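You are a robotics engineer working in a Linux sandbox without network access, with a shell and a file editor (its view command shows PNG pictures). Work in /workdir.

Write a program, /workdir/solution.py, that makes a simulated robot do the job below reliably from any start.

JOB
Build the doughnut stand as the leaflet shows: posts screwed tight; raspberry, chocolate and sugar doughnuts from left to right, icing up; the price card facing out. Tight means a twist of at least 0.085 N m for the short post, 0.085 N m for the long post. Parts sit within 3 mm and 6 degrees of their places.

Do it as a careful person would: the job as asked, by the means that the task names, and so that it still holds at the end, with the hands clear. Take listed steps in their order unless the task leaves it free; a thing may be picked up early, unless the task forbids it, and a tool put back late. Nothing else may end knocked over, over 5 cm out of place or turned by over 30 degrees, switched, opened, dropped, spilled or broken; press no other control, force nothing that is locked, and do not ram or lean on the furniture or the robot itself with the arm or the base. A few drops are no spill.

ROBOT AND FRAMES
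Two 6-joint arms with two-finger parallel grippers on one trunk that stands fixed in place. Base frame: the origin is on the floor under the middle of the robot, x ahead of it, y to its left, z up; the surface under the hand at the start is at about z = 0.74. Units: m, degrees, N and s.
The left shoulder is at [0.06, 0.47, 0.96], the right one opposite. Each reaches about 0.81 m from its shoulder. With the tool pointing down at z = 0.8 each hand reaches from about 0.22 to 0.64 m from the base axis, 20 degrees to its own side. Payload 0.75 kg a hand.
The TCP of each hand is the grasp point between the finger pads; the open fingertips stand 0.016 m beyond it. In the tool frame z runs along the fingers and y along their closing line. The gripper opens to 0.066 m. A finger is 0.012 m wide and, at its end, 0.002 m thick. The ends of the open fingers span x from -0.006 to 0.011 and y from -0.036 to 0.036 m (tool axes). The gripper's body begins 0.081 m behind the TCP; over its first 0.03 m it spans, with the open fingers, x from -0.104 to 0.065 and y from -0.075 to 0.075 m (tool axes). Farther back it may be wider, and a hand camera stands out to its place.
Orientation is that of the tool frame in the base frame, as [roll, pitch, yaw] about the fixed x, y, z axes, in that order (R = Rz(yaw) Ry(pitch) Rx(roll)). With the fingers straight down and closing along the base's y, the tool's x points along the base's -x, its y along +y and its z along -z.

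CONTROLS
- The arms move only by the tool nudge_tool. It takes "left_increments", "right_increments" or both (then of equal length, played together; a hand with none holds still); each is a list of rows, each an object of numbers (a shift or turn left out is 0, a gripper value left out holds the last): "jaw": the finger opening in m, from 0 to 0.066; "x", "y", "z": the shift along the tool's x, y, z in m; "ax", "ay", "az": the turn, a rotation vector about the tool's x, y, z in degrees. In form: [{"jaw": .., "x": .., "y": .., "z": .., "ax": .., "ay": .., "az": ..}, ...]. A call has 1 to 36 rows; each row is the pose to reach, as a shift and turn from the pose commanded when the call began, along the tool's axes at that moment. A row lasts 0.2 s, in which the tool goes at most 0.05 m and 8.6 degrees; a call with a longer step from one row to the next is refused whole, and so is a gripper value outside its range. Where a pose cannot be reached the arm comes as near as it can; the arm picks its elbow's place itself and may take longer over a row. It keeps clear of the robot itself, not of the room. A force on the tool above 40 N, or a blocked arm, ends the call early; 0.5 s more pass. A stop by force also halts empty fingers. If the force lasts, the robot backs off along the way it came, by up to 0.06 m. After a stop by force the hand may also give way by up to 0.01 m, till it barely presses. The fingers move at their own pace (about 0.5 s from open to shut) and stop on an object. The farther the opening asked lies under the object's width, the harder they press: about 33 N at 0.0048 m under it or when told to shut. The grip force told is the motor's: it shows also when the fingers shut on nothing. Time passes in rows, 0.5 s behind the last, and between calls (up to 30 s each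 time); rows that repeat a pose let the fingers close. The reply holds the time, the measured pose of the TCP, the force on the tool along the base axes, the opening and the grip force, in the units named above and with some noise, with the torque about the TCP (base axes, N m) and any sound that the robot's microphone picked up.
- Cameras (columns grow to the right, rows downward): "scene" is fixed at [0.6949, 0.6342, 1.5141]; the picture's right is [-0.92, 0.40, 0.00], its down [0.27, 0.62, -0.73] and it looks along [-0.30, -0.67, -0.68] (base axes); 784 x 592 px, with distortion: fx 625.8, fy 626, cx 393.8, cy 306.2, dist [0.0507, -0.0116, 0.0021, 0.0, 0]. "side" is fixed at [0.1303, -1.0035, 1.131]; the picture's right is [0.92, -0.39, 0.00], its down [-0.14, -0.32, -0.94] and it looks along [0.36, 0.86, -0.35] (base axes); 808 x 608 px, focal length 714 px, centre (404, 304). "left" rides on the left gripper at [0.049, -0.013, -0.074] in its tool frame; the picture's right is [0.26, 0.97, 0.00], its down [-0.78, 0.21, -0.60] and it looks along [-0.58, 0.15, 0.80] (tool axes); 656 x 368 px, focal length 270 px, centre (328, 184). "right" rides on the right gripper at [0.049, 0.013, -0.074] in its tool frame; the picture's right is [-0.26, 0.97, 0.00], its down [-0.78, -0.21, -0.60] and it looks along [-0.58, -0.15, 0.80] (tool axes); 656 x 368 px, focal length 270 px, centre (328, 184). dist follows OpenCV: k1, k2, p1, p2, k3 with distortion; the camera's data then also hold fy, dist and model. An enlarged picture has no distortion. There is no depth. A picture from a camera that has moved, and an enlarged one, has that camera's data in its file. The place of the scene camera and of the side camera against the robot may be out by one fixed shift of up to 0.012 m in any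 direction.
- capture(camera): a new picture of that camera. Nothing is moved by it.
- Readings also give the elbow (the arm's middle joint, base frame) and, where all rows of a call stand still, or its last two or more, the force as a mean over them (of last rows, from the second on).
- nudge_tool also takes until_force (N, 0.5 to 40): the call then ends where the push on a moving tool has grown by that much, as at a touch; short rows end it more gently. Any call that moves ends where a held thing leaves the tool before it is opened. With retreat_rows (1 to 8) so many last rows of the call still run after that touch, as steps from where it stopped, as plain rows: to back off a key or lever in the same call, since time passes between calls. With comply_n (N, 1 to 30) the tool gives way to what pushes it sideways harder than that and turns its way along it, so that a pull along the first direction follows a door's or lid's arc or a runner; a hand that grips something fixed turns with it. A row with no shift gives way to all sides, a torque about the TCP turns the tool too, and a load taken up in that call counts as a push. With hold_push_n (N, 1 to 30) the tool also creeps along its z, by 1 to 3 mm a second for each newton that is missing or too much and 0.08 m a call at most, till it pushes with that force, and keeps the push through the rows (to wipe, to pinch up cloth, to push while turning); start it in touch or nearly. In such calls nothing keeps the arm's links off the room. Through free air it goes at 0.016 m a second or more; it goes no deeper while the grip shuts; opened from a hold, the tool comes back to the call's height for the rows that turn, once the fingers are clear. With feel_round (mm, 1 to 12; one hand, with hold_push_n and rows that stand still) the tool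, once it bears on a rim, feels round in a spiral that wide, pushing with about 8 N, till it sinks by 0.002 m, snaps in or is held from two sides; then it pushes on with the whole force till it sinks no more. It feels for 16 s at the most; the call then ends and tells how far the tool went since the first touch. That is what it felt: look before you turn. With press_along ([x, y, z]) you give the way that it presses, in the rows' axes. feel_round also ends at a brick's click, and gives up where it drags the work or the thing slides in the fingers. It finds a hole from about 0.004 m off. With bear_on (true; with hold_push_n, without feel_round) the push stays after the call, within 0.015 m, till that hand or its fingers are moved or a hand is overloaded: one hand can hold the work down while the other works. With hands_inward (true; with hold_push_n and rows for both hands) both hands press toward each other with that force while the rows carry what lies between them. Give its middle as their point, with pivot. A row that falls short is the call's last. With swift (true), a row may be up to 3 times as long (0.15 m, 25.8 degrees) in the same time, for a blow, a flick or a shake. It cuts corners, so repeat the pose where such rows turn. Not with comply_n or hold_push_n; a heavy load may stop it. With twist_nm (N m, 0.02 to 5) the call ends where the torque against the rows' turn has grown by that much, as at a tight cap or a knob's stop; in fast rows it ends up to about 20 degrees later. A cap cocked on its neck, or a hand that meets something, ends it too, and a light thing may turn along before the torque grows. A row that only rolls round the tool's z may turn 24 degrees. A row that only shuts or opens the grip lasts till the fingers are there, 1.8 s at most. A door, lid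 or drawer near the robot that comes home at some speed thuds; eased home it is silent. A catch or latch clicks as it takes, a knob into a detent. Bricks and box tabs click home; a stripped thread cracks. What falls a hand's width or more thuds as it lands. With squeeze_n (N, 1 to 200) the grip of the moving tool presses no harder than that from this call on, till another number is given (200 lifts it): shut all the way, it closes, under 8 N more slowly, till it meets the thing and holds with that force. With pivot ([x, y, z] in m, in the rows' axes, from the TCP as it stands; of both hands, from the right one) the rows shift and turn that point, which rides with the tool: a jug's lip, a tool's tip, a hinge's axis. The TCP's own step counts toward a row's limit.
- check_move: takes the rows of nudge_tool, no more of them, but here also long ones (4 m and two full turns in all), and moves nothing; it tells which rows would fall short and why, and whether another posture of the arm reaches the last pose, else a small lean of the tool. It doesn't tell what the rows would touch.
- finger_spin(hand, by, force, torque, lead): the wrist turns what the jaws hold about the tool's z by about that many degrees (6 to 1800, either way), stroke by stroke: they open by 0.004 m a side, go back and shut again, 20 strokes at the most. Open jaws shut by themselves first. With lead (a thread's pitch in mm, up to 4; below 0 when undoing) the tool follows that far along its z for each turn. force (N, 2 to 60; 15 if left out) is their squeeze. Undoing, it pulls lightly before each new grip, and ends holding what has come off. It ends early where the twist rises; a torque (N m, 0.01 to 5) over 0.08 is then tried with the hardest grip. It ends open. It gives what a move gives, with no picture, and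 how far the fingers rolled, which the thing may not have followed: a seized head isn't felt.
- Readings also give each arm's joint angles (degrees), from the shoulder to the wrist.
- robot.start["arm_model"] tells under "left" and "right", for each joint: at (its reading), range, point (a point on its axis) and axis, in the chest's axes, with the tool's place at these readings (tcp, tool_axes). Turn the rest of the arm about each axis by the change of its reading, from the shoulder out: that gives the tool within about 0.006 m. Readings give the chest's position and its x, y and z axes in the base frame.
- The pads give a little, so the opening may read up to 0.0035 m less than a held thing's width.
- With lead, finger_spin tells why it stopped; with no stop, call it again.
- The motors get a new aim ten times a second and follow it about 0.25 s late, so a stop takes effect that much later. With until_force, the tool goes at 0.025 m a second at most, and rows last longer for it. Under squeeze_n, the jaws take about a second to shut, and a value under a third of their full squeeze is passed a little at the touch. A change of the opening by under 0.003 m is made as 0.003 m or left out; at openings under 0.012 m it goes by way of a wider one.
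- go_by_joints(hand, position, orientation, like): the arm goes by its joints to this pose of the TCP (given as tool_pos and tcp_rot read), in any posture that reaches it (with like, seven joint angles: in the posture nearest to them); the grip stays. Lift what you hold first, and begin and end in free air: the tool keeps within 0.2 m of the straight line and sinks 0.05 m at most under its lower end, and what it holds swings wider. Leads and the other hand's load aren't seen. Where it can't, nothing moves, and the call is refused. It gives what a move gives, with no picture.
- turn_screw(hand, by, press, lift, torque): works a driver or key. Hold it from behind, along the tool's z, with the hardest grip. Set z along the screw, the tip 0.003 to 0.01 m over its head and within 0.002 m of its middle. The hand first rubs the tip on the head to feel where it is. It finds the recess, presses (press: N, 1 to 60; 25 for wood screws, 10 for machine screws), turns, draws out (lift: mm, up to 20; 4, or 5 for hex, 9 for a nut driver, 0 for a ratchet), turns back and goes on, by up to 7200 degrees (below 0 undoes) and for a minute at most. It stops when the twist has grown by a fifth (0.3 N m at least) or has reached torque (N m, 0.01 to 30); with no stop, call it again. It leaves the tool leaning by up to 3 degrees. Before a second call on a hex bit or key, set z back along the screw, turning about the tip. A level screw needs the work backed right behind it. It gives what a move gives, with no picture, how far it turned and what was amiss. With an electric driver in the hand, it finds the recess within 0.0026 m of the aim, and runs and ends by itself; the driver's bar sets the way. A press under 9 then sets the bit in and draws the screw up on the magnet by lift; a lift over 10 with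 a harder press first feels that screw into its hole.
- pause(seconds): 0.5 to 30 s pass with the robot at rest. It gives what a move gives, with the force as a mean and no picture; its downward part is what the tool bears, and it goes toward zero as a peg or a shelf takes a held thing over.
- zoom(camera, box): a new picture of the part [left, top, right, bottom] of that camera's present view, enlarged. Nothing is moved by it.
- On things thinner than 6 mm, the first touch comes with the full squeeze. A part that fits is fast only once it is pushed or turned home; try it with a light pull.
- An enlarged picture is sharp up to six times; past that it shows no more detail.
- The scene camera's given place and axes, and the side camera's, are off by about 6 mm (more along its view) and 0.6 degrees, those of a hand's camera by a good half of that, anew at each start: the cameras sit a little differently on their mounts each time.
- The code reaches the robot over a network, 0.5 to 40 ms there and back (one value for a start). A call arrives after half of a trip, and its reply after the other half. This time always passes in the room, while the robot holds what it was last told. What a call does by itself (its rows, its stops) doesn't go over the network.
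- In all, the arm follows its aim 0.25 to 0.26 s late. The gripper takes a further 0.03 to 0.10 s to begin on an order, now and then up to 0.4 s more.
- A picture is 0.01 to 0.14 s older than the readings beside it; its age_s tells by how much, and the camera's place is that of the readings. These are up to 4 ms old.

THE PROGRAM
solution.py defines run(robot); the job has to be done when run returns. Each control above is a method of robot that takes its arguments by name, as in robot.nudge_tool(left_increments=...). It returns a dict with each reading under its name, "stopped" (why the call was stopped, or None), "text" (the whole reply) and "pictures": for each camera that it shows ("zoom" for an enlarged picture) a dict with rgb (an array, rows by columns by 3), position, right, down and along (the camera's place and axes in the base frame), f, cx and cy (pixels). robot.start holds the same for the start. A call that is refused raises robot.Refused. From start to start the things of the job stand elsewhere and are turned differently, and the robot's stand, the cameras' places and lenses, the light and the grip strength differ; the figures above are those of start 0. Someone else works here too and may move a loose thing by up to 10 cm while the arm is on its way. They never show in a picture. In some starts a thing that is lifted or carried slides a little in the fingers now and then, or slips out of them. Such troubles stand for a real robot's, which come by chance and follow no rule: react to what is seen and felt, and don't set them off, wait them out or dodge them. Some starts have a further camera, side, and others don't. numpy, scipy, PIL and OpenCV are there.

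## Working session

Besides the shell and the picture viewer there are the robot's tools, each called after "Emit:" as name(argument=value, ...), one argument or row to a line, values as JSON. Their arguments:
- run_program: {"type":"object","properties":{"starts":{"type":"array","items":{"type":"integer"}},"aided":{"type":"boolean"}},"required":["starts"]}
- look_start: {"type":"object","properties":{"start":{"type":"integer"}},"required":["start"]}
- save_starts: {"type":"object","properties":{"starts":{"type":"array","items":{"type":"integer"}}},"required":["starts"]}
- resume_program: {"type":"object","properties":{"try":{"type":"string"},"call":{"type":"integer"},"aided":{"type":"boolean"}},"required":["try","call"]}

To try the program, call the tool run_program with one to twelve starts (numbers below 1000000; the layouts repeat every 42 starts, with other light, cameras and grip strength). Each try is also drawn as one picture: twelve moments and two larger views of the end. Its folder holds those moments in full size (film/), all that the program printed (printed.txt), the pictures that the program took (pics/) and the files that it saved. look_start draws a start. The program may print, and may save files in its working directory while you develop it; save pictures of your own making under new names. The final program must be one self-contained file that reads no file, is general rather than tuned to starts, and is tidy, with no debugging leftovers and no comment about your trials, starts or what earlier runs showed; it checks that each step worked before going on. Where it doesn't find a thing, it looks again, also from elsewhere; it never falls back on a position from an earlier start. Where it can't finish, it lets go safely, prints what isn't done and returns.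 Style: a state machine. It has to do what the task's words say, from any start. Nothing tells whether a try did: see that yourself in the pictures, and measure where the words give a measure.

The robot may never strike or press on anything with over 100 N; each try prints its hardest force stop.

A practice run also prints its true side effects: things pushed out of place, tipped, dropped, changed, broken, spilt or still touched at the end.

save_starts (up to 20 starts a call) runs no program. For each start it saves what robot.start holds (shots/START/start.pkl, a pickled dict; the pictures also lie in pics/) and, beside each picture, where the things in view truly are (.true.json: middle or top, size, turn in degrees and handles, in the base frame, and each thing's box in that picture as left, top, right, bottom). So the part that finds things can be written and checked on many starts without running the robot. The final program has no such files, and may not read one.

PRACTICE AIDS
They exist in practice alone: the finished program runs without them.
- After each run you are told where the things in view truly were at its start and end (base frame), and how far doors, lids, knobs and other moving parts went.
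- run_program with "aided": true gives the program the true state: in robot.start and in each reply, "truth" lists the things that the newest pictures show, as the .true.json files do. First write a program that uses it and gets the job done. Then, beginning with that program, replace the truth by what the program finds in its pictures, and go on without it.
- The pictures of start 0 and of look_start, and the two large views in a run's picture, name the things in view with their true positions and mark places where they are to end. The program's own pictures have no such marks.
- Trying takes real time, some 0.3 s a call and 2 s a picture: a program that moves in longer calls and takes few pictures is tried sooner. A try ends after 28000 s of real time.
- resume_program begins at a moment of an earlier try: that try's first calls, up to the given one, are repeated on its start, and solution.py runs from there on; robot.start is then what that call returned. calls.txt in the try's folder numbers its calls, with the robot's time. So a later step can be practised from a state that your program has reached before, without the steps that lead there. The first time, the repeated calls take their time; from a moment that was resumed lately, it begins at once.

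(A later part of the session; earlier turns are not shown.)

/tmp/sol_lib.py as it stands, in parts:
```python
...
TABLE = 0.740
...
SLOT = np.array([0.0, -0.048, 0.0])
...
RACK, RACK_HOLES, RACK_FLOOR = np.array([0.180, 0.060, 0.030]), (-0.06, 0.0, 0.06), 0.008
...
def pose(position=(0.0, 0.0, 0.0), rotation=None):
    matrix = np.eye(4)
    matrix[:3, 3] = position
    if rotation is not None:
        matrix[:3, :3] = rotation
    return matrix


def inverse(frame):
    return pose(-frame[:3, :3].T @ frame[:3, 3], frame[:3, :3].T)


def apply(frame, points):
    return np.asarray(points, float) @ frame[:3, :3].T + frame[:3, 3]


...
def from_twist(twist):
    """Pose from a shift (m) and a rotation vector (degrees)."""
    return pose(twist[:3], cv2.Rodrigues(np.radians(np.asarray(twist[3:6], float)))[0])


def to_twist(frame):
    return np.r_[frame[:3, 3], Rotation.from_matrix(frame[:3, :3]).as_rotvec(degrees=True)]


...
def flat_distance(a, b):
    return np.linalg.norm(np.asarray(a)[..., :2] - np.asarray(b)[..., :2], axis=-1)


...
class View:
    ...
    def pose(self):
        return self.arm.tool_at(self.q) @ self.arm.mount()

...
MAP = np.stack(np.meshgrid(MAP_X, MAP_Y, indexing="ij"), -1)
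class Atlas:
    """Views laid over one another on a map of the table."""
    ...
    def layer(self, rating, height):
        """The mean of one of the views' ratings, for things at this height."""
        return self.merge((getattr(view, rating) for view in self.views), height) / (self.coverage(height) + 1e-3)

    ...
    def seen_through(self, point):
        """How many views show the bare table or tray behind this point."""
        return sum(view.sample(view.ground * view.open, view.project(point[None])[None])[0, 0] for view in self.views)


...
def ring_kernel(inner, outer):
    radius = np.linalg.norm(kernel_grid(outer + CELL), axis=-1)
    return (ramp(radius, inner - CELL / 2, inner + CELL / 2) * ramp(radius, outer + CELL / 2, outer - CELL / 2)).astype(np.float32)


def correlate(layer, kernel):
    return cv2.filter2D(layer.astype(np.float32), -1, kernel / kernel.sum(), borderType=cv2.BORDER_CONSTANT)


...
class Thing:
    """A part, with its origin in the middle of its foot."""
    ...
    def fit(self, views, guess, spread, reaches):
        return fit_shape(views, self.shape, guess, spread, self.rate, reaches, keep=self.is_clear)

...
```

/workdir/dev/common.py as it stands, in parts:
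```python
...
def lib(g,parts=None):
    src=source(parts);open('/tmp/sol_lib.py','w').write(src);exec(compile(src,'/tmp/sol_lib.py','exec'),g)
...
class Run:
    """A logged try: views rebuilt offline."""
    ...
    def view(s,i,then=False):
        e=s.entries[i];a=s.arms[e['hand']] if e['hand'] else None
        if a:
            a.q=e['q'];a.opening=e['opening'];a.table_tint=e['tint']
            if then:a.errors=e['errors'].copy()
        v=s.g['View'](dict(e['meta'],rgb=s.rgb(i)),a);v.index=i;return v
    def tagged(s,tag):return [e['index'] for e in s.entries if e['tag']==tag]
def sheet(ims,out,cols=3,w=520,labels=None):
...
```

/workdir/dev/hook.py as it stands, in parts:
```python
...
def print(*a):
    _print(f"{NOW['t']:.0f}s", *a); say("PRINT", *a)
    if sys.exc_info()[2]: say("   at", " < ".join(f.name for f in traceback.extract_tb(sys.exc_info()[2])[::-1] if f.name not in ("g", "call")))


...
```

View /workdir/out/a.png

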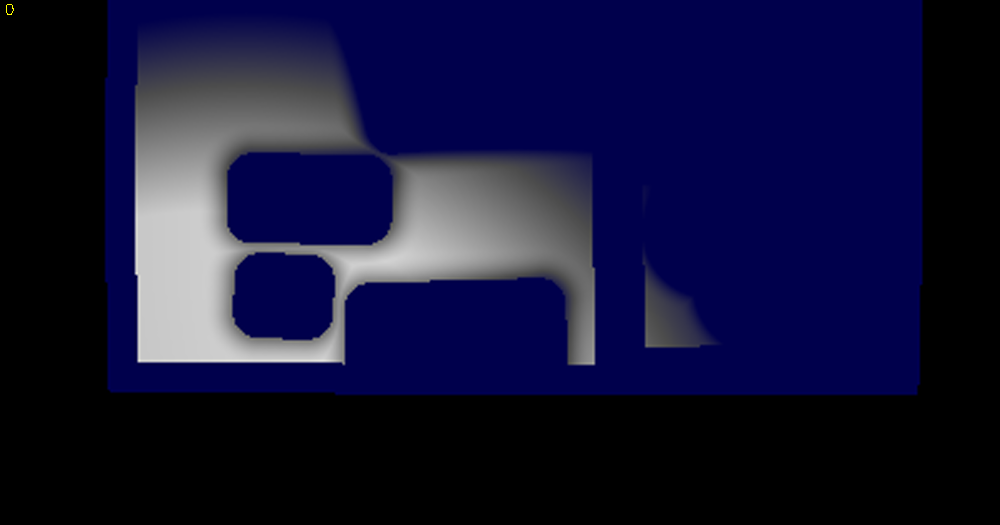

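```bash
cd /workdir; ls runs/037_start27 runs/037_start27/film | head -30; cat src/30_arm.py
```

```text
runs/037_start27:
calls.txt
film
film.png
log.pkl
pics
printed.txt
solution.py
trace.txt

runs/037_start27/film:
00_0s.png
01_56s.png
02_124s.png
03_206s.png
04_326s.png
05_503s.png
06_814s.png
07_1004s.png
08_1245s.png
09_1535s.png
10_1893s.png
11_2248s.png
# ---------------------------------------------------------------- the arms
SHOULDERS = {"left": np.array([0.06, 0.47, 0.96]), "right": np.array([0.06, -0.47, 0.96])}
UPPER_ARM = np.array([0.06, 0.0, 0.30])
FOREARM, HAND_LENGTH = 0.30, 0.1998
JOINT_LOW = np.array([-110.0, -60.0, 22.0, -100.0, 6.0, -168.0])
JOINT_HIGH = np.array([110.0, 69.5, 165.0, 100.0, 121.0, 168.0])
COMPLIANCE = np.array([0.75, 0.15, 0.15, 0.5, 0.4, 0.0])    # how far each joint gives, in degrees a newton metre
MOST_LEAD = 0.06                                            # an arm that trails its command by more counts as blocked
WIDE_OPEN = 0.066
HAND_FOCAL, HAND_PICTURE = 270.0, np.array([656, 368])
FINGERTIP = np.array([0.0035, 0.0, 0.016])
# Cross sections of a finger: z, lowest x, highest x, inner and outer y beyond the half opening.
FINGER = np.array([[0.016, -0.002, 0.009, 0.0, 0.002], [-0.025, -0.017, 0.018, 0.0035, 0.020],
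                   [-0.045, -0.028, 0.028, 0.005, 0.026], [-0.068, -0.021, 0.020, 0.007, 0.026]])
HAND_BODY = np.vstack([block((-0.020, -0.075, -0.097), (0.020, 0.075, -0.078), 0.014),
                       block((0.038, -0.025, -0.097), (0.065, 0.025, -0.082), 0.014),
                       block((0.043, -0.025, -0.082), (0.056, 0.025, -0.073), 0.014),
                       block((-0.116, -0.025, -0.135), (-0.060, 0.025, -0.095), 0.018),
                       block((-0.040, -0.030, -0.200), (0.040, 0.030, -0.100), 0.030)])


def finger_section(row, side, opening):
    z, x0, x1, y0, y1 = row
    return [[x, side * (opening / 2 + y), z] for x in (x0, (x0 + x1) / 2, x1) for y in (y0, y1)]


def hand_points(opening):
    """Points all over the hand, in the tool frame."""
    rows = [[np.interp(-z, -FINGER[:, 0], column) for column in FINGER.T]
            for z in np.linspace(FINGER[0, 0], FINGER[-1, 0], 13)]
    return np.vstack([HAND_BODY] + [finger_section(row, side, opening) for row in rows for side in (-1, 1)])


class Arm:
    """One arm, with a model of its joint errors and of its joints' friction.

    Poses are true poses in the base frame; joints are in the terms of the readings.
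    """

    def __init__(self, robot, hand):
        self.robot, self.hand = robot, hand
        self.side = 1.0 if hand == "right" else -1.0
        self.shoulder = SHOULDERS[hand]
        self.errors = np.zeros(15)          # joint offsets, gravity flex, camera mount
        self.lag_trim = np.zeros((6, 2))    # learnt part of the lag, by joint and direction
        self.command = None                 # joints last commanded; None when not known
        self.load = None                    # points of the held thing, in the tool frame
        self.table_tint = None
        self.take_reading(robot.start)
        self.jaw = self.opening
        self.nominal_mount = inverse(self.forward(self.q)) @ picture_pose(robot.start["pictures"][hand])

    # ---- model
    def chain(self, q):
        turned = rot_z(self.side * q[0])
        upper = turned @ rot_y(q[1])
        fore = upper @ rot_y(q[2])
        rolled = fore @ rot_z(self.side * q[3])
        tool = rolled @ rot_y(q[4]) @ rot_z(self.side * q[5])
        elbow = self.shoulder + upper @ UPPER_ARM
        wrist = elbow + fore[:, 2] * FOREARM
        points = np.array([self.shoulder, self.shoulder, elbow, wrist, wrist, wrist])
        axes = np.array([self.side * UP, turned[:, 1], turned[:, 1], self.side * fore[:, 2], rolled[:, 1],
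                         self.side * tool[:, 2]])
        return pose(wrist + tool[:, 2] * HAND_LENGTH, tool), points, axes

    def forward(self, q):
        return self.chain(q)[0]

    def backward(self, tool):
        wrist = tool[:3, 3] - tool[:3, 2] * HAND_LENGTH - self.shoulder
        span, upper = np.linalg.norm(wrist), np.linalg.norm(UPPER_ARM)
        if not 0.1 < span < upper + FOREARM:
            return None
        at_shoulder = np.degrees(np.arccos((upper ** 2 + span ** 2 - FOREARM ** 2) / (2 * upper * span)))
        at_wrist = np.degrees(np.arccos((FOREARM ** 2 + span ** 2 - upper ** 2) / (2 * FOREARM * span)))
        slope = heading((wrist[2], np.hypot(wrist[0], wrist[1])))
        lift = slope - at_shoulder - heading(UPPER_ARM[[2, 0]])
        rest = (rot_z(heading(wrist)) @ rot_y(slope + at_wrist)).T @ tool[:3, :3]
        return np.array([self.side * heading(wrist), lift, slope + at_wrist - lift, self.side * heading(rest[:, 2]),
                         np.degrees(np.arccos(np.clip(rest[2, 2], -1, 1))),
                         self.side * heading((-rest[2, 0], rest[2, 1]))])

    @staticmethod
    def weight_torques(q):
        """Rough torques of the arm's own weight about the shoulder, the elbow and the wrist (N m)."""
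        upper = np.linalg.norm(UPPER_ARM) * np.sin(np.radians(q[1] + heading(UPPER_ARM[[2, 0]])))
        fore = FOREARM * np.sin(np.radians(q[1] + q[2]))
        hand = 0.08 * np.sin(np.radians(q[1] + q[2] + q[4] * np.sign(np.cos(np.radians(q[3])))))
        return 7.85 * np.array([2.5 * upper + 1.5 * fore + hand, 1.5 * fore + hand, hand])

    def joint_errors(self, q, errors):
        total = errors[:6].copy()
        total[[1, 2, 4]] += errors[6:9] * self.weight_torques(q)
        return total

    def tool_at(self, q, errors=None):
        return self.forward(q + self.joint_errors(q, self.errors if errors is None else errors))

    def mount(self, errors=None):
        return self.nominal_mount @ from_twist((self.errors if errors is None else errors)[9:])

    def joints_for(self, tool):
        """The readings at which the tool truly has this pose, or None if it is out of reach."""
        q = self.backward(tool)
        if q is None:
            return None
        q = q - self.joint_errors(q - self.joint_errors(q, self.errors), self.errors)
        return q if np.all(q > JOINT_LOW) and np.all(q < JOINT_HIGH) else None

    @property
    def tool(self):
        return self.tool_at(self.q)

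    def bearing(self, place):
        return heading(np.asarray(place)[:2] - self.shoulder[:2])

    def take_reading(self, reply):
        """Fuses the rounded joint angles with the finer readings of the tool and the elbow."""
        q = np.delete(np.array(reply[self.hand + "_joint angles"], float), 2)
        turn = Rotation.from_euler("xyz", reply[self.hand + "_tcp_rot"], degrees=True).as_matrix()
        tool, points, axes = self.chain(q)
        at_tool = np.radians(np.cross(axes, tool[:3, 3] - points).T)
        at_elbow = np.radians(np.cross(axes, points[2] - points).T) * (np.arange(6) < 2)
        metre = 700.0
        slopes = np.vstack([np.eye(6), axes.T, metre * at_tool, metre * at_elbow])
        misses = np.r_[np.zeros(6), to_twist(pose(rotation=turn @ tool[:3, :3].T))[3:],
                       metre * (reply[self.hand + "_tool_pos"] - tool[:3, 3]),
                       metre * (reply[self.hand + "_elbow"] - points[2])]
        self.q = q + np.linalg.lstsq(slopes, misses, rcond=None)[0]
        self.opening = reply[self.hand + "_opening"]
        self.reply = reply

    # ---- motion
    def lag(self, q, way):
        """How far each joint ends from its command when it moves the given way (-1, 0 or 1)."""
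        shoulder, elbow, wrist = self.weight_torques(q)
        sag = np.array([0.0, 0.165 * shoulder, 0.15 * elbow, 0.0, 0.1 + 0.3 * wrist, 0.0])
        friction = np.array([0.30, 0.108 * abs(shoulder), 0.42, 0.18, 0.22, 0.40])
        trim = np.where(way == 0, self.lag_trim.mean(1), self.lag_trim[np.arange(6), (way > 0).astype(int)])
        return sag - way * friction + trim

    def sync(self):
        """Makes the commanded pose known again, without moving."""
        command = self.q - self.lag(self.q, np.zeros(6))
        command[2] = max(command[2], JOINT_LOW[2] - 6.0)
        tool = self.forward(command)
        self.take_reading(self.robot.go_by_joints(
            hand=self.hand, position=tool[:3, 3].tolist(), like=np.insert(command, 2, 0.0).tolist(),
            orientation=Rotation.from_matrix(tool[:3, :3]).as_euler("xyz", degrees=True).tolist()))
        self.command = command

    def nudge(self, twists, **options):
        rows = [dict(zip(("x", "y", "z", "ax", "ay", "az"), map(float, twist)), jaw=min(float(self.jaw), WIDE_OPEN))
                for twist in twists]
        self.command = None
        self.take_reading(self.robot.nudge_tool(**{self.hand + "_increments": rows}, **options))
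        if "out of reach" in self.reply["text"]:
            raise Setback(f"the {self.hand} arm fell short of a pose")

    def send(self, commands, **options):
        """Plays joint commands, a row each, with rows put in between where a step is too long."""
        if self.command is None:
            self.sync()
        rows = [self.command]
        for command in commands:
            step = to_twist(inverse(self.forward(rows[-1])) @ self.forward(command))
            parts = int(max(np.linalg.norm(step[:3]) / 0.045, np.linalg.norm(step[3:]) / 8.0)) + 1
            rows += list(np.linspace(rows[-1], command, parts + 1)[1:])
        for first in range(1, len(rows), 36):
            origin = inverse(self.forward(self.command))
            batch = rows[first:first + 36]
            self.nudge([to_twist(origin @ self.forward(row)) for row in batch], **options)
            if self.reply["stopped"]:
                raise Setback(f"the {self.hand} arm was stopped: {self.reply['stopped']}")
            self.command = batch[-1]

    def follow(self, path, learn=True, rest=0):
        """Leads the joints along a path, commanding each ahead by its friction."""
        if self.command is None:
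            self.sync()
        way, anchor, commands = np.zeros(6), self.q.copy(), []
        for q in path:
            moving = np.abs(q - anchor) > (0.04, 0.07, 0.08, 0.1, 0.1, 0.3)
            way = np.where(moving, np.sign(q - anchor), way)
            anchor = np.where(moving, q, anchor)
            commands.append(q - self.lag(q, way))
        self.send(commands + commands[-1:] * rest)
        miss = self.q - path[-1]
        if learn and np.abs(miss).max() < 2.0:
            for joint in np.flatnonzero(way):
                self.lag_trim[joint, int(way[joint] > 0)] += 0.4 * miss[joint]
            self.lag_trim = np.clip(self.lag_trim, -0.7, 0.7)

    def line_path(self, start, goal, speed):
        """Joints along a straight line of the tool, a row apart; None if a part is out of reach."""
        twist = to_twist(inverse(start) @ goal)
        rows = int(max(np.linalg.norm(twist[:3]) / (0.2 * speed), np.linalg.norm(twist[3:]) / 5.0)) + 1
        path = [self.joints_for(start @ from_twist(twist * (row + 1) / rows)) for row in range(rows)]
        return None if any(q is None for q in path) else path

    def line(self, goal, speed=0.05, **options):
        path = self.line_path(self.tool, goal, speed)
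        if path is None:
            raise Setback(f"a pose is out of the {self.hand} arm's reach")
        self.follow(path, **options)

    def glide(self, corners, speed=0.2):
        """Runs through joint corners with a soft start and a soft stop."""
        corners = np.array([self.q] + list(corners))
        tools = [self.forward(q) for q in corners]
        steps = [to_twist(inverse(a) @ b) for a, b in zip(tools, tools[1:])]
        rows = np.cumsum([0.0] + [max(np.linalg.norm(step[:3]) / (0.2 * speed), np.linalg.norm(step[3:]) / 7.5,
                                      np.abs(turn).max() / 7.5, 1e-3)
                                  for step, turn in zip(steps, np.diff(corners, axis=0))])
        count = int(np.ceil(rows[-1])) + 3
        paces = np.minimum(1.0, np.minimum(np.arange(1, count + 1), np.arange(count, 0, -1)) / 3.0)
        stations = np.cumsum(paces) / paces.sum() * rows[-1]
        self.follow([np.array([np.interp(s, rows, column) for column in corners.T]) for s in stations], rest=1)

    def settle(self, goal, point=FINGERTIP, level=0.0007, height=0.001, tries=8):
        """Corrects the pose until a point of the tool is within the tolerances of its place."""
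        for _ in range(tries):
            miss = apply(self.tool, point) - apply(goal, point)
            if np.hypot(miss[0], miss[1]) <= level and abs(miss[2]) <= height:
                return True
            self.line(goal)
        return False

    def grip(self, opening, squeeze=200, rows=3):
        """Sets the fingers while the arm stands still."""
        self.jaw = opening
        if self.command is None:
            self.nudge(np.zeros((rows, 6)), squeeze_n=squeeze)
        else:
            self.send([self.q - self.lag(self.q, np.zeros(6))] * rows, squeeze_n=squeeze)

    def roll(self, degrees, pace=20.0, **options):
        """Turns the tool about its own axis; tells whether the turn ran to its end."""
        if self.command is None:
            self.sync()
        angles, command = np.linspace(0, degrees, int(abs(degrees) / pace) + 2)[1:], self.command
        self.nudge([(0, 0, 0, 0, 0, angle) for angle in angles], **options)
        self.command = None if self.reply["stopped"] else command + np.eye(6)[5] * self.side * degrees
        return not self.reply["stopped"]

    def haul(self, shift):
        """Pulls a heavy load along a level line, bearing a part of its weight, for as far as the arm's strength goes."""
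        start, length = self.tool, np.linalg.norm(shift)
        force, progress = 4.0 * shift / length + 6.0 * UP, []
        while len(progress) < 8 or progress[-1] > progress[-8] + 0.003:
            progress.append((self.tool[:3, 3] - start[:3, 3]) @ shift / length)
            behind, aim = (shifted(start, shift * min(1.0, (progress[-1] + ahead) / length) + 0.002 * UP) for ahead in (0.0, 0.01))
            origin, q = self.joints_for(behind), self.joints_for(aim)
            if progress[-1] > length - 0.004 or self.opening < 0.001 or origin is None or q is None:
                return
            _, points, axes = self.chain(q)
            free = q - self.lag(q, np.sign(q - origin) * (np.abs(q - origin) > 0.1))
            give = COMPLIANCE[:, None] * np.cross(axes, aim[:3, 3] - points)
            while flat_distance(self.forward(free + give @ force)[:3, 3], self.forward(self.q)[:3, 3]) > MOST_LEAD:
                force[:2] *= 0.95
            self.send(np.linspace(self.command, free + give @ force, 3)[1:])
            force += (200.0, 200.0, 1500.0) * (aim[:3, 3] - self.tool[:3, 3])
            force[2] = np.clip(force[2], -3.0, 20.0)

    # ---- the hand's camera
    def look(self):
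        return View(self.robot.capture(camera=self.hand)["pictures"][self.hand], self)
```

```bash
cd /workdir; for f in runs/*/trace.txt; do if grep -q "left the tool\|slipped out" $f; then echo "== $f"; grep -n -B400 -A1 "left the tool\|slipped out" $f | grep " pick \|left the tool\|slipped out\|  at " | grep -B1 -A1 "left the tool\|slipped out" | cut -c1-140; fi; done 2>/dev/null | grep -v "^--" | head -90
```

```text
== runs/021_start1/trace.txt
169-1035s c737 v97    at tighten < posts < work
177:1127s c789 v117 STOP stopped in row 16 (left hand): the held thing left the tool; the commanded pose is now the measured one
180-1138s c796 v117    at take_post < tighten < posts < work
188:1226s c847 v137 STOP stopped in row 16 (left hand): the held thing left the tool; the commanded pose is now the measured one
== runs/022_start21/trace.txt
339-1354s c886 v104 pick left chocolate [ 276.6 -119.5  740. ] tilt 20 az -70
347:1384s c900 v108 STOP stopped in row 9 (left hand): the held thing left the tool; the commanded pose is now the measured one
348:1384s c900 v108 PRINT Setback in DOUGHNUTS: the left arm was stopped: stopped in row 9 (left hand): the held thing left the tool; the co
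349-1384s c900 v108    at check_stop < send < follow < line < thread_ring < doughnuts < work
== runs/029_start3/trace.txt
16-192s c99 v36 pick left disc [392.  80. 740.] tilt 20 az -50
22:205s c109 v39 STOP stopped in row 9 (left hand): the held thing left the tool; the commanded pose is now the measured one
23:205s c109 v39 PRINT Setback in PLACE_BASE: the left arm was stopped: stopped in row 9 (left hand): the held thing left the tool; the comm
24-205s c109 v39    at send < follow < glide < travel < go < set_down < ferry < place_base < work
== runs/029_start8/trace.txt
18-182s c95 v38 pick left disc [364. 128. 740.] tilt 0 az -50
24:194s c106 v41 STOP stopped in row 8 (left hand): the held thing left the tool; the commanded pose is now the measured one
25:194s c106 v41 PRINT Setback in PLACE_BASE: the left arm was stopped: stopped in row 8 (left hand): the held thing left the tool; the comm
26-194s c106 v41    at send < follow < glide < travel < go < set_down < ferry < place_base < work
== runs/033_start11/trace.txt
63-363s c246 v70 pick left disc [612. 292. 740.] tilt 10 az -40
66:377s c257 v72 STOP stopped in row 5 (left hand): the held thing left the tool; the commanded pose is now the measured one
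67:377s c257 v72 PRINT Setback in DISCS: the left arm was stopped: stopped in row 5 (left hand): the held thing left the tool; the commanded
68-377s c257 v72    at send < follow < line < pick < fetch < discs < work
== runs/033_start15/trace.txt
251-1343s c941 v146 pick right sugar [ 392.  -448.   743.4] tilt 0 az -0
257:1358s c951 v149 STOP stopped in row 7 (right hand): the held thing left the tool; the commanded pose is now the measured one
258:1358s c951 v149 PRINT Setback in DOUGHNUTS: the right arm was stopped: stopped in row 7 (right hand): the held thing left the tool; the 
259-1358s c951 v149    at send < follow < glide < travel < go < set_down < ferry < fetch < doughnuts < work
== runs/034_start14/trace.txt
256-1455s c987 v224 pick left chocolate [332.9 -35.5 740. ] tilt 0 az -60
259:1478s c996 v226 STOP stopped in row 5 (left hand): the held thing left the tool; the commanded pose is now the measured one
260:1478s c996 v226 PRINT Setback in DOUGHNUTS: the left arm was stopped: stopped in row 5 (left hand): the held thing left the tool; the co
261-1478s c996 v226    at send < follow < line < pick < fetch < doughnuts < work
== runs/035_start16/trace.txt
23-233s c138 v38 pick left disc [456. 176. 740.] tilt 0 az -40
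40:319s c198 v44 STOP stopped in row 2 (left hand): the held thing left the tool; the commanded pose is now the measured one
41:319s c198 v44 PRINT Setback in PLACE_BASE: the left arm was stopped: stopped in row 2 (left hand): the held thing left the tool; the comm
42-319s c198 v44    at send < haul < drag < place_base < work
== runs/037_start13/trace.txt
121-752s c498 v69 pick left short post [603.4 250.9 748. ] tilt 10 az -20
124:771s c511 v72 STOP stopped in row 6 (left hand): the held thing left the tool; the commanded pose is now the measured one
125:771s c511 v72 PRINT Setback in POSTS: the left arm was stopped: stopped in row 6 (left hand): the held thing left the tool; the commande
126-771s c511 v72    at send < follow < line < pick < fetch < posts < work
== runs/037_start23/trace.txt
77-422s c272 v55 pick left disc [368. 388. 740.] tilt 0 az -10
83:437s c284 v58 STOP stopped in row 6 (left hand): the held thing left the tool; the commanded pose is now the measured one
84:437s c284 v58 PRINT Setback in DISCS: the left arm was stopped: stopped in row 6 (left hand): the held thing left the tool; the commanded
85-437s c284 v58    at send < follow < glide < travel < go < hover_over < fit_disc < discs < work
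== runs/037_start27/trace.txt
227-1182s c822 v132 pick right chocolate [ 580. -404.  746.] tilt 20 az 10
240:1242s c859 v138 STOP stopped in row 1 (right hand): the held thing left the tool; the commanded pose is now the measured one
241:1242s c859 v138 PRINT Setback in CENTRE: the right arm was stopped: stopped in row 1 (right hand): the held thing left the tool; the com
242-1242s c859 v138    at send < follow < line < settle < lay_ring < centre < work
```

```bash
cd /workdir/dev; cat > t57.py <<'E'
from common import *
lib(globals())
for name in ('037_start13','037_start19','037_start27','036_start14','037_start2','037_start12','037_start18','037_start23','036_start24'):
    r=Run(name,globals())
    for n in [n for n in r.notes if n['what']=='bench' and n['views']][:3]:
        atlas=Atlas([r.view(i) for i in n['views']]);rack=n['rack']
        L={h:correlate(atlas.layer('warm',TABLE+h),ring_kernel(-1,0.004)) for h in(0.06,0.075,0.103)}
        def near(l,p):return l[flat_distance(MAP,p)<0.007].max()
        print(name,n['racked'],[[round(float(near(L[h],apply(rack,(x,0,0)))),2) for h in L] for x in RACK_HOLES],[[round(float(atlas.seen_through(apply(rack,(x,0,h)))),1) for h in L] for x in RACK_HOLES])
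E
python3 t57.py; sed -n 1,150p hook.py | cut -c1-220
```

```text
037_start13 ['long post', 'short post', 'short post'] [[1.0, 1.0, 1.0], [1.0, 1.0, 0.79], [1.0, 1.0, 0.84]] [[0.0, 0.0, 0.0], [0.0, 0.0, 0.1], [0.0, 0.0, 2.0]]
037_start13 [None, None, None] [[0.97, 0.55, 0.24], [1.0, 1.0, 0.93], [1.0, 0.85, 0.88]] [[2.8, 4.5, 4.6], [0.0, 0.0, 3.3], [0.0, 1.0, 1.0]]
037_start13 [None, None, None] [[0.9, 0.94, 0.4], [1.0, 1.0, 0.85], [1.0, 0.91, 0.66]] [[1.9, 1.0, 2.0], [0.0, 0.0, 3.0], [0.0, 3.0, 3.0]]
037_start19 ['long post', 'short post', 'short post'] [[1.0, 1.0, 1.0], [1.0, 1.0, 0.24], [1.0, 1.0, 0.12]] [[0.0, 0.0, 0.0], [0.0, 0.0, 11.2], [0.0, 0.0, 12.8]]
037_start19 [None, None, None] [[0.88, 0.74, 0.07], [0.92, 0.7, 0.06], [0.96, 0.53, 0.0]] [[3.0, 4.9, 8.0], [1.1, 5.9, 6.6], [1.1, 4.9, 5.0]]
037_start19 [None, None, None] [[0.94, 0.69, 0.28], [0.99, 0.53, 0.1], [0.88, 0.43, 0.26]] [[2.0, 3.0, 3.8], [0.7, 5.0, 6.0], [2.5, 8.0, 8.0]]
037_start27 ['long post', 'short post', 'short post'] [[1.0, 1.0, 1.0], [1.0, 1.0, 0.7], [1.0, 1.0, 0.44]] [[0.0, 0.0, 0.0], [0.0, 0.0, 7.0], [0.0, 0.0, 12.1]]
037_start27 [None, None, None] [[0.94, 0.78, 0.08], [0.93, 0.6, 0.07], [0.9, 0.53, 0.06]] [[2.8, 4.0, 7.0], [2.9, 6.0, 8.0], [3.2, 6.0, 7.8]]
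037_start27 [None, None, None] [[0.91, 0.9, 0.08], [0.99, 0.67, 0.13], [0.91, 0.44, 0.07]] [[1.0, 1.0, 2.0], [0.1, 2.0, 3.0], [1.0, 4.0, 5.0]]
036_start14 ['long post', 'short post', 'short post'] [[1.0, 1.0, 1.0], [1.0, 1.0, 0.74], [1.0, 1.0, 0.65]] [[0.0, 0.0, 0.0], [0.0, 0.0, 3.1], [0.0, 0.0, 6.1]]
036_start14 [None, None, None] [[0.9, 0.78, 0.55], [0.99, 0.8, 0.53], [0.99, 0.82, 0.36]] [[2.9, 3.5, 5.2], [0.0, 3.7, 6.0], [0.0, 3.9, 7.0]]
036_start14 [None, None, None] [[0.9, 0.89, 0.41], [1.0, 0.94, 0.69], [0.99, 0.77, 0.42]] [[1.3, 1.0, 3.0], [0.0, 2.0, 3.0], [0.8, 4.0, 4.0]]
037_start2 ['long post', 'short post', 'short post'] [[1.0, 1.0, 1.0], [1.0, 1.0, 0.42], [1.0, 1.0, 0.61]] [[0.0, 0.0, 0.0], [0.0, 0.0, 10.0], [0.0, 0.0, 12.1]]
037_start12 ['long post', 'short post', 'short post'] [[1.0, 1.0, 1.0], [1.0, 1.0, 0.75], [1.0, 1.0, 0.7]] [[0.0, 0.0, 0.0], [0.0, 0.0, 3.6], [0.0, 0.0, 3.4]]
037_start18 ['long post', 'short post', 'short post'] [[1.0, 1.0, 1.0], [1.0, 1.0, 0.94], [1.0, 1.0, 0.87]] [[0.0, 0.0, 0.0], [0.0, 0.0, 2.9], [0.0, 0.0, 3.0]]
037_start23 ['long post', 'short post', 'short post'] [[1.0, 1.0, 1.0], [1.0, 1.0, 0.64], [1.0, 1.0, 0.68]] [[0.0, 0.0, 0.0], [0.0, 0.0, 6.2], [0.0, 0.0, 3.4]]
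037_start23 ['long post', 'short post', 'short post'] [[1.0, 1.0, 1.0], [1.0, 1.0, 0.84], [1.0, 1.0, 0.73]] [[0.0, 0.0, 0.0], [0.0, 0.0, 3.4], [0.0, 0.0, 2.0]]
036_start24 ['long post', 'short post', 'short post'] [[1.0, 1.0, 1.0], [1.0, 1.0, 0.86], [1.0, 1.0, 0.73]] [[0.0, 0.0, 0.0], [0.0, 0.0, 2.9], [0.0, 0.0, 5.0]]


# ================= dev hook
import pickle, time, traceback, sys
np.set_printoptions(precision=1, suppress=True, linewidth=250)
LOG, TAG, TRACE, NOW = [], [""], [], dict(t=0.0, n=0, truth=None)


class Logged:
    def __init__(self, robot):
        self._r, self.start, self.Refused = robot, robot.start, robot.Refused

    def __getattr__(self, name):
        def call(**kw):
            reply = getattr(self._r, name)(**kw)
            NOW["n"] += 1
            NOW["t"] = reply.get("t", NOW["t"])
            slim = {k: v for k, v in reply.items() if k not in ("pictures", "truth", "text")}
            if reply.get("truth"): NOW["truth"] = reply["truth"]
            if reply.get("sound"): say("SOUND", reply["sound"])
            if reply.get("stopped") and "torque grew" not in reply["stopped"]: say("STOP", reply["stopped"][:110])
            LOG.append(dict(kind="call", n=NOW["n"], name=name, kw=kw, reply=slim, truth=reply.get("truth")))
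            return reply
        return call


def nviews(): return sum(e["kind"] == "view" for e in LOG)
def say(*a): TRACE.append(f"{NOW['t']:.0f}s c{NOW['n']} v{nviews() - 1} " + " ".join(str(x) for x in a))
def mm(T): return to_twist(T) * [1e3, 1e3, 1e3, 1, 1, 1]
def note(**kw): LOG.append(dict(kind="note", view=nviews() - 1, **kw))
_view_init = View.__init__


def _logged_view(self, picture, arm=None):
    tint = arm.table_tint if arm else None
    _view_init(self, picture, arm)
    self.index = nviews()
    LOG.append(dict(kind="view", index=self.index, meta={k: v for k, v in picture.items() if k != "rgb"}, tag=TAG[0], tint=tint,
                    png=cv2.imencode(".png", self.rgb[..., ::-1])[1].tobytes(),
                    hand=arm and arm.hand, q=arm and arm.q.copy(), opening=arm and arm.opening, errors=arm and arm.errors.copy()))


View.__init__ = _logged_view


def wrap_call(owner, name, before=None, after=None, tag=False):
    if owner is not None and not hasattr(owner, name): return
    f = globals()[name] if owner is None else getattr(owner, name)
    def g(*a, **k):
        old = TAG[0]
        if tag: TAG[0] = name
        try:
            if before: before(*a, **k)
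            r = f(*a, **k)
            if after: after(r, *a, **k)
            return r
        finally: TAG[0] = old
    if owner is None: globals()[name] = g
    else: setattr(owner, name, g)


def _fit(r, t, views, guess, spread, reaches, **k):
    say("   fit", t.kind, "held" if k.get("frame") else "", mm(inverse(guess) @ r[0]), "s%.2f" % r[1])
    note(what="fit", thing=t.kind, views=[v.index for v in views], guess=guess, found=r[0], support=r[1], held=bool(k.get("frame")), tag=TAG[0], spread=spread, reaches=reaches)
def _veins(r, view, guess, *a, **k):
    if TAG[0] != "calibrate": say("   veins", r[1], mm(inverse(guess) @ r[0])[[0, 1, 2, 5]]); note(what="veins", guess=guess, found=r[0], n=r[1])
def _bench(r, b, atlas):
    say("bench", {k: len(b.loose(k)) for k in KINDS}, b.racked, "base", b.stand.pose[:2, 3] * 1e3, round(heading(b.stand.pose[:3, 0])))
    note(what="bench", views=[v.index for v in atlas.views], **state_of(b))
def state_of(b):
    d = {k: v for k, v in vars(b).items() if k not in ("stand", "things")}
    return pickle.loads(pickle.dumps(dict(d, pose=b.stand.pose, veins=b.stand.veins, things=[(t.kind, t.pose) for t in b.things])))
wrap_call(Thing, "fit", after=_fit)
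def _held(r, t, view, held):
    say("   held", t.kind, (r[0][:3, 3] - held[:3, 3]) * 1e3, mm(r[0] @ inverse(held))[3:], "s%.2f" % r[1])
    note(what="fit", thing=t.kind, views=[view.index], guess=held, found=r[0], support=r[1], held=True, tag=TAG[0])
wrap_call(Thing, "fit_held", after=_held)
wrap_call(None, "fit_veins", after=_veins)
wrap_call(Bench, "read", after=_bench)
wrap_call(Stand, "calibrate_on", after=lambda r, s, *a, **k: say("calibrated %.2f" % r, len(s.sightings)))
wrap_call(Fitter, "pick", tag=True, before=lambda f, a, t, r: say("pick", a.hand, t.kind, t.place * 1e3, "tilt %.0f az %.0f" % (lean(r[:, 2]), heading(-r[:, 0]))),
          after=lambda r, f, a, t, rot: say("   picked", r, a.opening, a.reply[a.hand + "_grip_force"]))
wrap_call(Fitter, "press", after=lambda r, f, e, s, d, p, *a, **k: say("   press %.1f of %.1f" % (r * 1e3, d * 1e3), (apply(f.arm.tool, p) - apply(e, p))[:2] * 1e3))
wrap_call(Fitter, "play", after=lambda r, *a: say("   play %.1f" % (r * 1e3)))
wrap_call(Arm, "roll", after=lambda r, a, d, pace=20, **k: d > 0 and d != 75 and say("   roll %.0f" % d, r, k, a.tool[:3, 3] * 1e3, a.reply[a.hand + "_grip_force"]))
wrap_call(Fitter, "drag", tag=True, before=lambda f, a, g, s: say("drag", a.hand, s * 1e3, "tilt %.0f" % lean(g[:3, 2])), after=lambda r, f, *a: say("   base", f.stand.pose[:2, 3] * 1e3, round(heading(f.stand.pose[:3, 0]
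wrap_call(Fitter, "set_down", tag=True, before=lambda f, s: say("set_down", s[:3, 3] * 1e3))
for _n in ("fit_disc", "stand_post", "tighten", "thread_ring", "insert_card", "survey", "calibrate", "find_base", "ferry", "right_post", "turn_over", "inspect"):
    wrap_call(Fitter, _n, tag=True, before=lambda f, *a, _n=_n, **k: say(_n, *[x for x in a if isinstance(x, int)]))
wrap_call(Job, "inspect", tag=True)
_print = print
def print(*a):
    _print(f"{NOW['t']:.0f}s", *a); say("PRINT", *a)
    if sys.exc_info()[2]: say("   at", " < ".join(f.name for f in traceback.extract_tb(sys.exc_info()[2])[::-1] if f.name not in ("g", "call")))


def dev_main(body):
    def run(robot):
        try:
            body(Logged(robot))
        except Exception:
            print(traceback.format_exc(limit=-3))
        _print("calls", NOW["n"], "t", NOW["t"], "views", nviews(), "cpu", round(time.process_time()), "MB", __import__("resource").getrusage(0).ru_maxrss // 1024)
        pickle.dump(LOG, open("log.pkl", "wb")); open("trace.txt", "w").write("\n".join(TRACE) + "\n")
    return run


def snapshot(job):
    f = job.fitter
    d = state_of(job.bench); d["veins"] = None
    d["extra"] = [{k: v for k, v in vars(t).items() if k not in ("rate", "shape")} for t in job.bench.things]
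    return dict(bench=d, arms=[{k: pickle.loads(pickle.dumps(getattr(a, k))) for k in ("errors", "lag_trim", "jaw", "table_tint", "command", "load")} for a in f.arms],
                arm=f.arms.index(f.arm), thing=f.thing and (f.thing.kind, f.thing.pose), held=f.held, call=NOW["n"] + NOW.get("base", 0))


def restore(robot, snap):
    robot.start = dict(robot.start, pictures={h: robot.capture(camera=h)["pictures"][h] for h in ("left", "right")})
    job = Job(robot); f, b = job.fitter, job.bench
    d = dict(snap["bench"])
    b.stand.pose, b.stand.veins = d.pop("pose"), d.pop("veins").astype(np.float32)
    b.things = [Thing(k, p) for k, p in d.pop("things")]
    for t, e in zip(b.things, d.pop("extra", [])): vars(t).update(e)
    vars(b).update(d)
    for a, s in zip(f.arms, snap["arms"]): vars(a).update(s); b.stand.tips[a] = None
    f.arm, f.thing, f.held = f.arms[snap["arm"]], snap["thing"] and Thing(*snap["thing"]), snap["held"]
    NOW["base"] = snap["call"]; job.surveys = 1
    note(what="bench", views=[], **state_of(b))
    return job


wrap_call(Job, "next_step", after=lambda r, j: (note(what="snap", state=r.name, **snapshot(j)), say("== call", NOW["n"] + NOW.get("base", 0), r.name)))


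def full(robot):
    if "SNAP" in globals():
        job = restore(robot, SNAP); survey = job.states[State.SURVEY]
        def once():
            job.states[State.SURVEY] = survey
            return job.next_step()
        job.states[State.SURVEY] = once
    else:
        job = Job(robot)
    try: job.work()
    finally: note(what="end", **state_of(job.bench))


run = dev_main(full)
wrap_call(Arm, "haul", after=lambda r, a, s: say("   hauled", a.tool[:3, 3] * 1e3, a.reply[a.hand + "_force"], a.opening))
wrap_call(Fitter, "put_aside", tag=True, before=lambda f: say("put_aside"))
```

```bash
cd /workdir; cat src/20_geom.py src/50_stand.py; cat dev/ed.py; sed -n 150,175p dev/hook.py | cut -c1-250; grep -h "Setback" runs/03[3-7]*/trace.txt | sed 's/.*Setback in //' | cut -c1-70 | sort | uniq -c | sort -rn
```

```text
# ---------------------------------------------------------------- geometry
def rot_y(degrees):
    c, s = np.cos(np.radians(degrees)), np.sin(np.radians(degrees))
    return np.array([[c, 0.0, s], [0.0, 1.0, 0.0], [-s, 0.0, c]])


def rot_z(degrees):
    c, s = np.cos(np.radians(degrees)), np.sin(np.radians(degrees))
    return np.array([[c, -s, 0.0], [s, c, 0.0], [0.0, 0.0, 1.0]])


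def pose(position=(0.0, 0.0, 0.0), rotation=None):
    matrix = np.eye(4)
    matrix[:3, 3] = position
    if rotation is not None:
        matrix[:3, :3] = rotation
    return matrix


def inverse(frame):
    return pose(-frame[:3, :3].T @ frame[:3, 3], frame[:3, :3].T)


def apply(frame, points):
    return np.asarray(points, float) @ frame[:3, :3].T + frame[:3, 3]


def shifted(frame, shift):
    return pose(frame[:3, 3] + shift, frame[:3, :3])


def levelled(frame, height):
    return pose(np.r_[frame[:2, 3], height], rot_z(heading(frame[:3, 0])))


def from_twist(twist):
    """Pose from a shift (m) and a rotation vector (degrees)."""
    return pose(twist[:3], cv2.Rodrigues(np.radians(np.asarray(twist[3:6], float)))[0])


def to_twist(frame):
    return np.r_[frame[:3, 3], Rotation.from_matrix(frame[:3, :3]).as_rotvec(degrees=True)]


def heading(vector):
    return np.degrees(np.arctan2(vector[1], vector[0]))


def wrap(degrees):
    return (degrees + 180.0) % 360.0 - 180.0


def lean(axis):
    """Angle between an axis and the vertical."""
    return np.degrees(np.arccos(min(1.0, abs(axis[2]))))


def flat_distance(a, b):
    return np.linalg.norm(np.asarray(a)[..., :2] - np.asarray(b)[..., :2], axis=-1)


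def tool_rotation(azimuth, tilt=0.0):
    """Fingers down, leaning by tilt towards azimuth, closing level and across it."""
    return rot_z(azimuth) @ rot_y(180.0 - tilt)


def lathe(profile, sides=48):
    """Points of a round body from its (radius, height) profile."""
    turn = np.linspace(0.0, 2 * np.pi, sides, endpoint=False)
    return np.array([[r * np.cos(a), r * np.sin(a), z] for r, z in profile for a in turn])


def block(low, high, step=np.inf):
    """Points on the surface of a box, at most step apart."""
    axes = [np.linspace(a, b, max(2, int(np.ceil((b - a) / step)) + 1)) for a, b in zip(low, high)]
    points = np.stack(np.meshgrid(*axes, indexing="ij"), -1).reshape(-1, 3)
    return points[(np.isclose(points, low) | np.isclose(points, high)).any(1)]


# ---------------------------------------------------------------- the marble base, and calibration on it
EDGE_ROUNDING = 0.0006
SLAB_SHAPE = block(np.r_[-SLAB[:2] / 2, -SLAB[2]] + EDGE_ROUNDING, np.r_[SLAB[:2] / 2, 0.0] - EDGE_ROUNDING)
VEIN_CELL = 0.0005
VEIN_GRID = np.stack(np.meshgrid(np.arange(-0.145, 0.145, VEIN_CELL), np.arange(-0.075, 0.075, VEIN_CELL), [0.0],
                                 indexing="ij"), -1)[:, :, 0]


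def rate_slab(view):
    return view.white, view.ground


def vein_image(view, camera):
    """The marble's top as seen from above: its veins, and where it is in plain sight."""
    pixels = view.project(VEIN_GRID, camera)
    grey = np.log(view.sample(view.rgb.mean(2, dtype=np.float32), pixels) + 20.0)
    clear = (view.sample(view.white * view.open, pixels) > 0.5).astype(np.uint8)
    clear = cv2.morphologyEx(clear, cv2.MORPH_CLOSE, np.ones((5, 5), np.uint8)) > 0
    clear &= np.all(np.abs(VEIN_GRID[..., :2]) < SLAB[:2] / 2 - 0.003, axis=-1)
    for stud in STUDS:
        slant = (stud - camera[:3, 3])[:2] * STUD_HEIGHT / max(camera[2, 3] - STUD_HEIGHT, 0.02)
        clear &= flat_distance(VEIN_GRID, stud[:2] + slant / 2) > np.linalg.norm(slant) / 2 + 0.005
    weight = clear.astype(np.float32)
    level = cv2.GaussianBlur(grey * weight, (0, 0), 8) / (cv2.GaussianBlur(weight, (0, 0), 8) + 1e-4)
    return (cv2.GaussianBlur(grey, (0, 0), 1) - level) * weight, weight


def match_veins(view, camera, veins, reach):
    """Points of the marble and their pixels, by matching patches of its veins."""
    image, weight = (np.pad(layer, reach) for layer in vein_image(view, camera))
    half, points, seen = 16, [], []
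    for i in range(half + 20, veins.shape[0] - half - 20, half):
        for j in range(half + 20, veins.shape[1] - half - 20, half):
            patch = veins[i - half:i + half + 1, j - half:j + half + 1]
            window = np.s_[i - half:i + half + 1 + 2 * reach, j - half:j + half + 1 + 2 * reach]
            if np.isnan(patch).any() or patch.std() < 0.02 or weight[window].sum() < 0.95 * patch.size:
                continue
            match = cv2.matchTemplate(image[window], patch, cv2.TM_CCOEFF_NORMED)
            a, b = np.unravel_index(match.argmax(), match.shape)
            if match[a, b] < 0.75 or not (0 < a < 2 * reach and 0 < b < 2 * reach):
                continue
            near = match[a - 1:a + 2, b - 1:b + 2]
            mixed = (near[2, 2] + near[0, 0] - near[0, 2] - near[2, 0]) / 4
            curve = [[near[0, 1] - 2 * near[1, 1] + near[2, 1], mixed], [mixed, near[1, 0] - 2 * near[1, 1] + near[1, 2]]]
            if np.linalg.eigvalsh(curve)[1] > -0.004:
                continue
            fine = np.linalg.solve(curve, [(near[0, 1] - near[2, 1]) / 2, (near[1, 0] - near[1, 2]) / 2])
            points.append(VEIN_GRID[i, j])
            seen.append(VEIN_GRID[i, j] + np.r_[np.array([a, b]) - reach + np.clip(fine, -1, 1), 0.0] * VEIN_CELL)
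    return np.array(points), view.project(np.reshape(seen, (-1, 3)), camera)


def fit_veins(view, guess, veins, spread, reaches=(16, 4)):
    """The slab's pose that makes its veins fit the view, and the number of patches that agree."""
    spread, state, camera, agreeing = np.asarray(spread, float), np.zeros(6), view.pose, 0
    for reach in reaches:
        points, pixels = match_veins(view, inverse(guess @ from_twist(state * spread)) @ camera, veins, reach)
        if len(points) < 6:
            return guess, 0

        def residuals(x, noise):
            placed = apply(guess @ from_twist(x * spread), points)
            scaled = (view.project(placed, camera) - pixels).ravel() / noise
            return np.r_[np.sign(scaled) * np.sqrt(np.log1p(scaled ** 2)), x]

        fine = 0.3 * view.focal / 270
        for noise in (0.5 * reach * fine, fine):
            fit = least_squares(residuals, state, args=(noise,), method="lm", max_nfev=150)
            state = fit.x
        agreeing = int(np.sum(np.abs(fit.fun[:-6]).reshape(-1, 2).max(1) < 1.5))
    return guess @ from_twist(state * spread), agreeing


def fingertip_edges(views):
    """Points along the two fingertips, and the pixels and normals of their edges in the views."""
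    sample = views[0]
    brightest = np.max([view.smooth.mean(2) for view in views], axis=0)
    mount = sample.arm.mount()
    points, hits, normals = [], [], []
    for side in (-1, 1):
        tips = np.array([[x, side * WIDE_OPEN / 2, FINGERTIP[2]] for x in np.linspace(0.001, 0.006, 5)])
        pixels = sample.project(tips, mount)
        along = (pixels[-1] - pixels[0]) / np.linalg.norm(pixels[-1] - pixels[0])
        normal = np.array([along[1], -along[0]]) * side
        steps = np.arange(-30, 30.1, 0.5)
        profile = sample.sample(brightest, pixels[:, None] + steps[None, :, None] * normal).mean(0)
        rise = np.gradient(profile)
        top = int(np.clip(rise.argmax(), 3, len(steps) - 4))
        edge = np.average(steps[top - 3:top + 4], weights=np.maximum(rise[top - 3:top + 4], 1e-6))
        points.append(tips[2])
        hits.append(pixels[2] + edge * normal)
        normals.append(normal)
    return np.array(points), np.array(hits), np.array(normals)


ERROR_SPREAD = np.array([1.0, 1.0, 1.0, 3.0, 3.0, 3.0, 0.1, 0.15, 0.3, 0.004, 0.004, 0.006, 0.4, 0.4, 0.4])
SIGHTING_NOISE = np.array([0.00025, 0.00025, 0.0005, 0.12, 0.12, 0.06])


def calibrate(arms, sightings, stands, tips):
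    """Fits the arms' errors and the slab's poses to the sightings (arm, joints, camera on the slab, pose number)."""
    def unpack(x):
        errors = {arm: x[15 * k:15 * k + 15] * ERROR_SPREAD for k, arm in enumerate(arms)}
        moves = x[15 * len(arms):].reshape(-1, 3) * (0.05, 0.05, 10.0)
        return errors, [stand @ pose((dx, dy, 0.0), rot_z(turn)) for stand, (dx, dy, turn) in zip(stands, moves)]

    def residuals(x):
        errors, slabs = unpack(x)
        parts = [x]
        for arm, q, camera, number in sightings:
            miss = to_twist(inverse(slabs[number]) @ arm.tool_at(q, errors[arm]) @ arm.mount(errors[arm]) @ inverse(camera))
            scaled = miss / SIGHTING_NOISE
            parts.append(scaled / (1 + scaled @ scaled / 40) ** 0.25)
        for view, (points, hits, normals) in tips:
            placed = view.project(points, view.arm.mount(errors[view.arm]))
            parts.append(np.sum((placed - hits) * normals, axis=1) / 0.7)
        return np.concatenate(parts)

    start = np.r_[np.concatenate([arm.errors / ERROR_SPREAD for arm in arms]), np.zeros(3 * len(stands))]
    fit = least_squares(residuals, start, method="lm", max_nfev=40 * len(start))
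    errors, slabs = unpack(fit.x)
    for arm in arms:
        arm.errors = errors[arm]
    return slabs, np.sqrt(np.mean(fit.fun[len(start):] ** 2))


def sub(f,a,b):
    f='/workdir/src/'+[x for x in __import__('os').listdir('/workdir/src') if x.startswith(str(f))][0]
    s=open(f).read(); assert s.count(a)==1,(f,a[:60],s.count(a)); open(f,'w').write(s.replace(a,b))
def cut(f,a,b,new):
    f='/workdir/src/'+[x for x in __import__('os').listdir('/workdir/src') if x.startswith(str(f))][0]
    s=open(f).read();i=s.index(a);j=s.index(b,i);open(f,'w').write(s[:i]+new+s[j:])


def _stack(r, f, stud):
    t = None
    if r is not None and NOW["truth"]:
        p = f.stand.place(r.place) + 0.0105 * UP
        c = [x for x in NOW["truth"] if "dough" in x["name"] and np.linalg.norm(np.array(x["centre"]) - p) < 0.013]
        refs = [x["centre"][:2] for x in NOW["truth"] if ("disc" in x["name"] or "post" in x["name"]) and flat_distance(x["centre"], p) < 0.013]
        refs += [apply(pose(np.r_[x["centre"][:2], 0], rot_z(x["yaw"])), STUDS[stud])[:2] for x in NOW["truth"] if "base" in x["name"]]
        if c and refs: t = (np.array(c[0]["centre"][:2]) - np.mean(refs, 0)) * 1e3
    say("   stack", stud, len(f.bench.built[stud]) - 2, r and r.kind, r and (f.stand.pose[:3, :3] @ (r.place - STUDS[stud]))[:2] * 1e3, "true", t)
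wrap_call(Fitter, "read_stack", tag=True, after=_stack)
wrap_call(Fitter, "retake_ring", tag=True, after=lambda r, f, *a: say("   retaken", r is not None, f.arm.hand, "tilt %.0f" % lean(f.arm.tool[:3, 2]), f.arm.opening))
     38 DISCS: a disc is not where it was
     23 DISCS: no disc can be brought to the stand
     12 CARD: there is no room to fit the card
      9 DOUGHNUTS: a chocolate is not where it was
      8 POSTS: no short post is in sight
      7 POSTS: a short post is not where it was
      7 DOUGHNUTS: no sugar can be brought to the stand
      5 DOUGHNUTS: there is no room to fit the raspberry
      3 DOUGHNUTS: a raspberry is not where it was
      2 POSTS: there is no room to fit the short post
      2 PLACE_BASE: a disc is not where it was
      2 DOUGHNUTS: there is no room to fit the sugar
      2 CARD: the card does not go into its slot
      2 CARD: no card can be brought to the stand
      1 POSTS: the left arm was stopped: stopped in row 6 (left hand): the hel
      1 PLACE_BASE: the left arm was stopped: stopped in row 2 (left hand): th
      1 DOUGHNUTS: the right arm was stopped: stopped in row 7 (right hand): t
      1 DOUGHNUTS: the left arm was stopped: stopped in row 5 (left hand): the
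      1 DOUGHNUTS: the base is not where it was
      1 DISCS: the left arm was stopped: stopped in row 6 (left hand): the hel
      1 DISCS: the left arm was stopped: stopped in row 5 (left hand): the hel
      1 CENTRE: the right arm was stopped: stopped in row 1 (right hand): the 
```

```bash
cd /workdir/dev; cat > t58.py <<'E'
from common import *
lib(globals())
ims=[];lab=[]
for name in ('037_start19','037_start2','037_start12','037_start18','037_start23','037_start1'):
    r=Run(name,globals());end=[n for n in r.notes if n['what']=='end'][0];idx=r.tagged('inspect');vs=[r.view(i) for i in idx]
    g=end['pose']@pose(SLOT)
    for k,start in enumerate((g,g@pose((0,0,.005)),g@pose((0,0,0),from_twist([0,0,0,8,0,0])[:3,:3]),g@pose((0.0,0.02,0)))):
        f,s=Thing('card',g).fit(vs,start,(.002,.001,.005,8,4,1),(0.008,0.004,0.002));print(name,k,to_twist(inverse(g)@f)*[1e3,1e3,1e3,1,1,1],round(s,2))
    ims+=[vs[0].rgb];lab+=[name]
sheet(ims,'a.png',3,440,lab)
E
python3 t58.py
```

```text
037_start19 0 [-0.08  0.98 -2.07  0.38 -0.15  0.3 ] 0.66
037_start19 1 [-0.25  0.89 -2.16  0.31 -0.02  0.21] 0.67
037_start19 2 [ 0.33  1.8  -2.49  1.78 -0.68  0.64] 0.64
037_start19 3 [ 2.93 20.11  5.32 -1.11  1.4  -0.88] 0.09
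037_start2 0 [-0.31  1.13  0.15  0.4  -0.24  0.2 ] 0.7
037_start2 1 [-0.39  1.07  0.31  0.14 -0.1   0.06] 0.7
037_start2 2 [-0.26  1.13  0.04  0.55 -0.35  0.46] 0.69
037_start2 3 [ 0. 20.  0.  0.  0.  0.] 0.0
037_start12 0 [-0.47 -0.28 -1.68  0.41 -1.55  1.34] 0.92
037_start12 1 [-0.6  -0.28 -1.63  0.39 -1.36  1.31] 0.91
037_start12 2 [-0.4   0.01 -1.66  0.77 -1.56  1.34] 0.91
037_start12 3 [ 0. 20.  0.  0.  0.  0.] 0.0
037_start18 0 [-0.04 -0.48 -0.98  1.01 -1.12  0.71] 0.74
037_start18 1 [-0.05 -0.53 -0.98  0.95 -1.11  0.71] 0.75
037_start18 2 [ 0.02 -0.41 -0.94  1.06 -1.17  0.75] 0.74
037_start18 3 [-1.76 19.74 -9.23 20.89  2.99 -0.14] 0.08
037_start23 0 [-1.6  -0.17  0.03 -0.78  1.36  1.21] 0.75
037_start23 1 [-1.65 -0.22  0.01 -0.86  1.44  1.22] 0.75
037_start23 2 [-4.32  3.95 -8.08  9.84 -0.26  0.3 ] 0.5
037_start23 3 [ 0.86 20.19  2.58 -4.42  4.28 -0.28] 0.12
037_start1 0 [-0.76 -0.83 -0.57 -0.25  0.09 -0.14] 0.64
037_start1 1 [-0.72 -0.89 -0.55 -0.34  0.04 -0.14] 0.64
037_start1 2 [-0.8  -0.84 -0.52 -0.3   0.11 -0.17] 0.64
037_start1 3 [-2.28 20.35 -0.16 -3.1  -9.18 -0.11] 0.25
```

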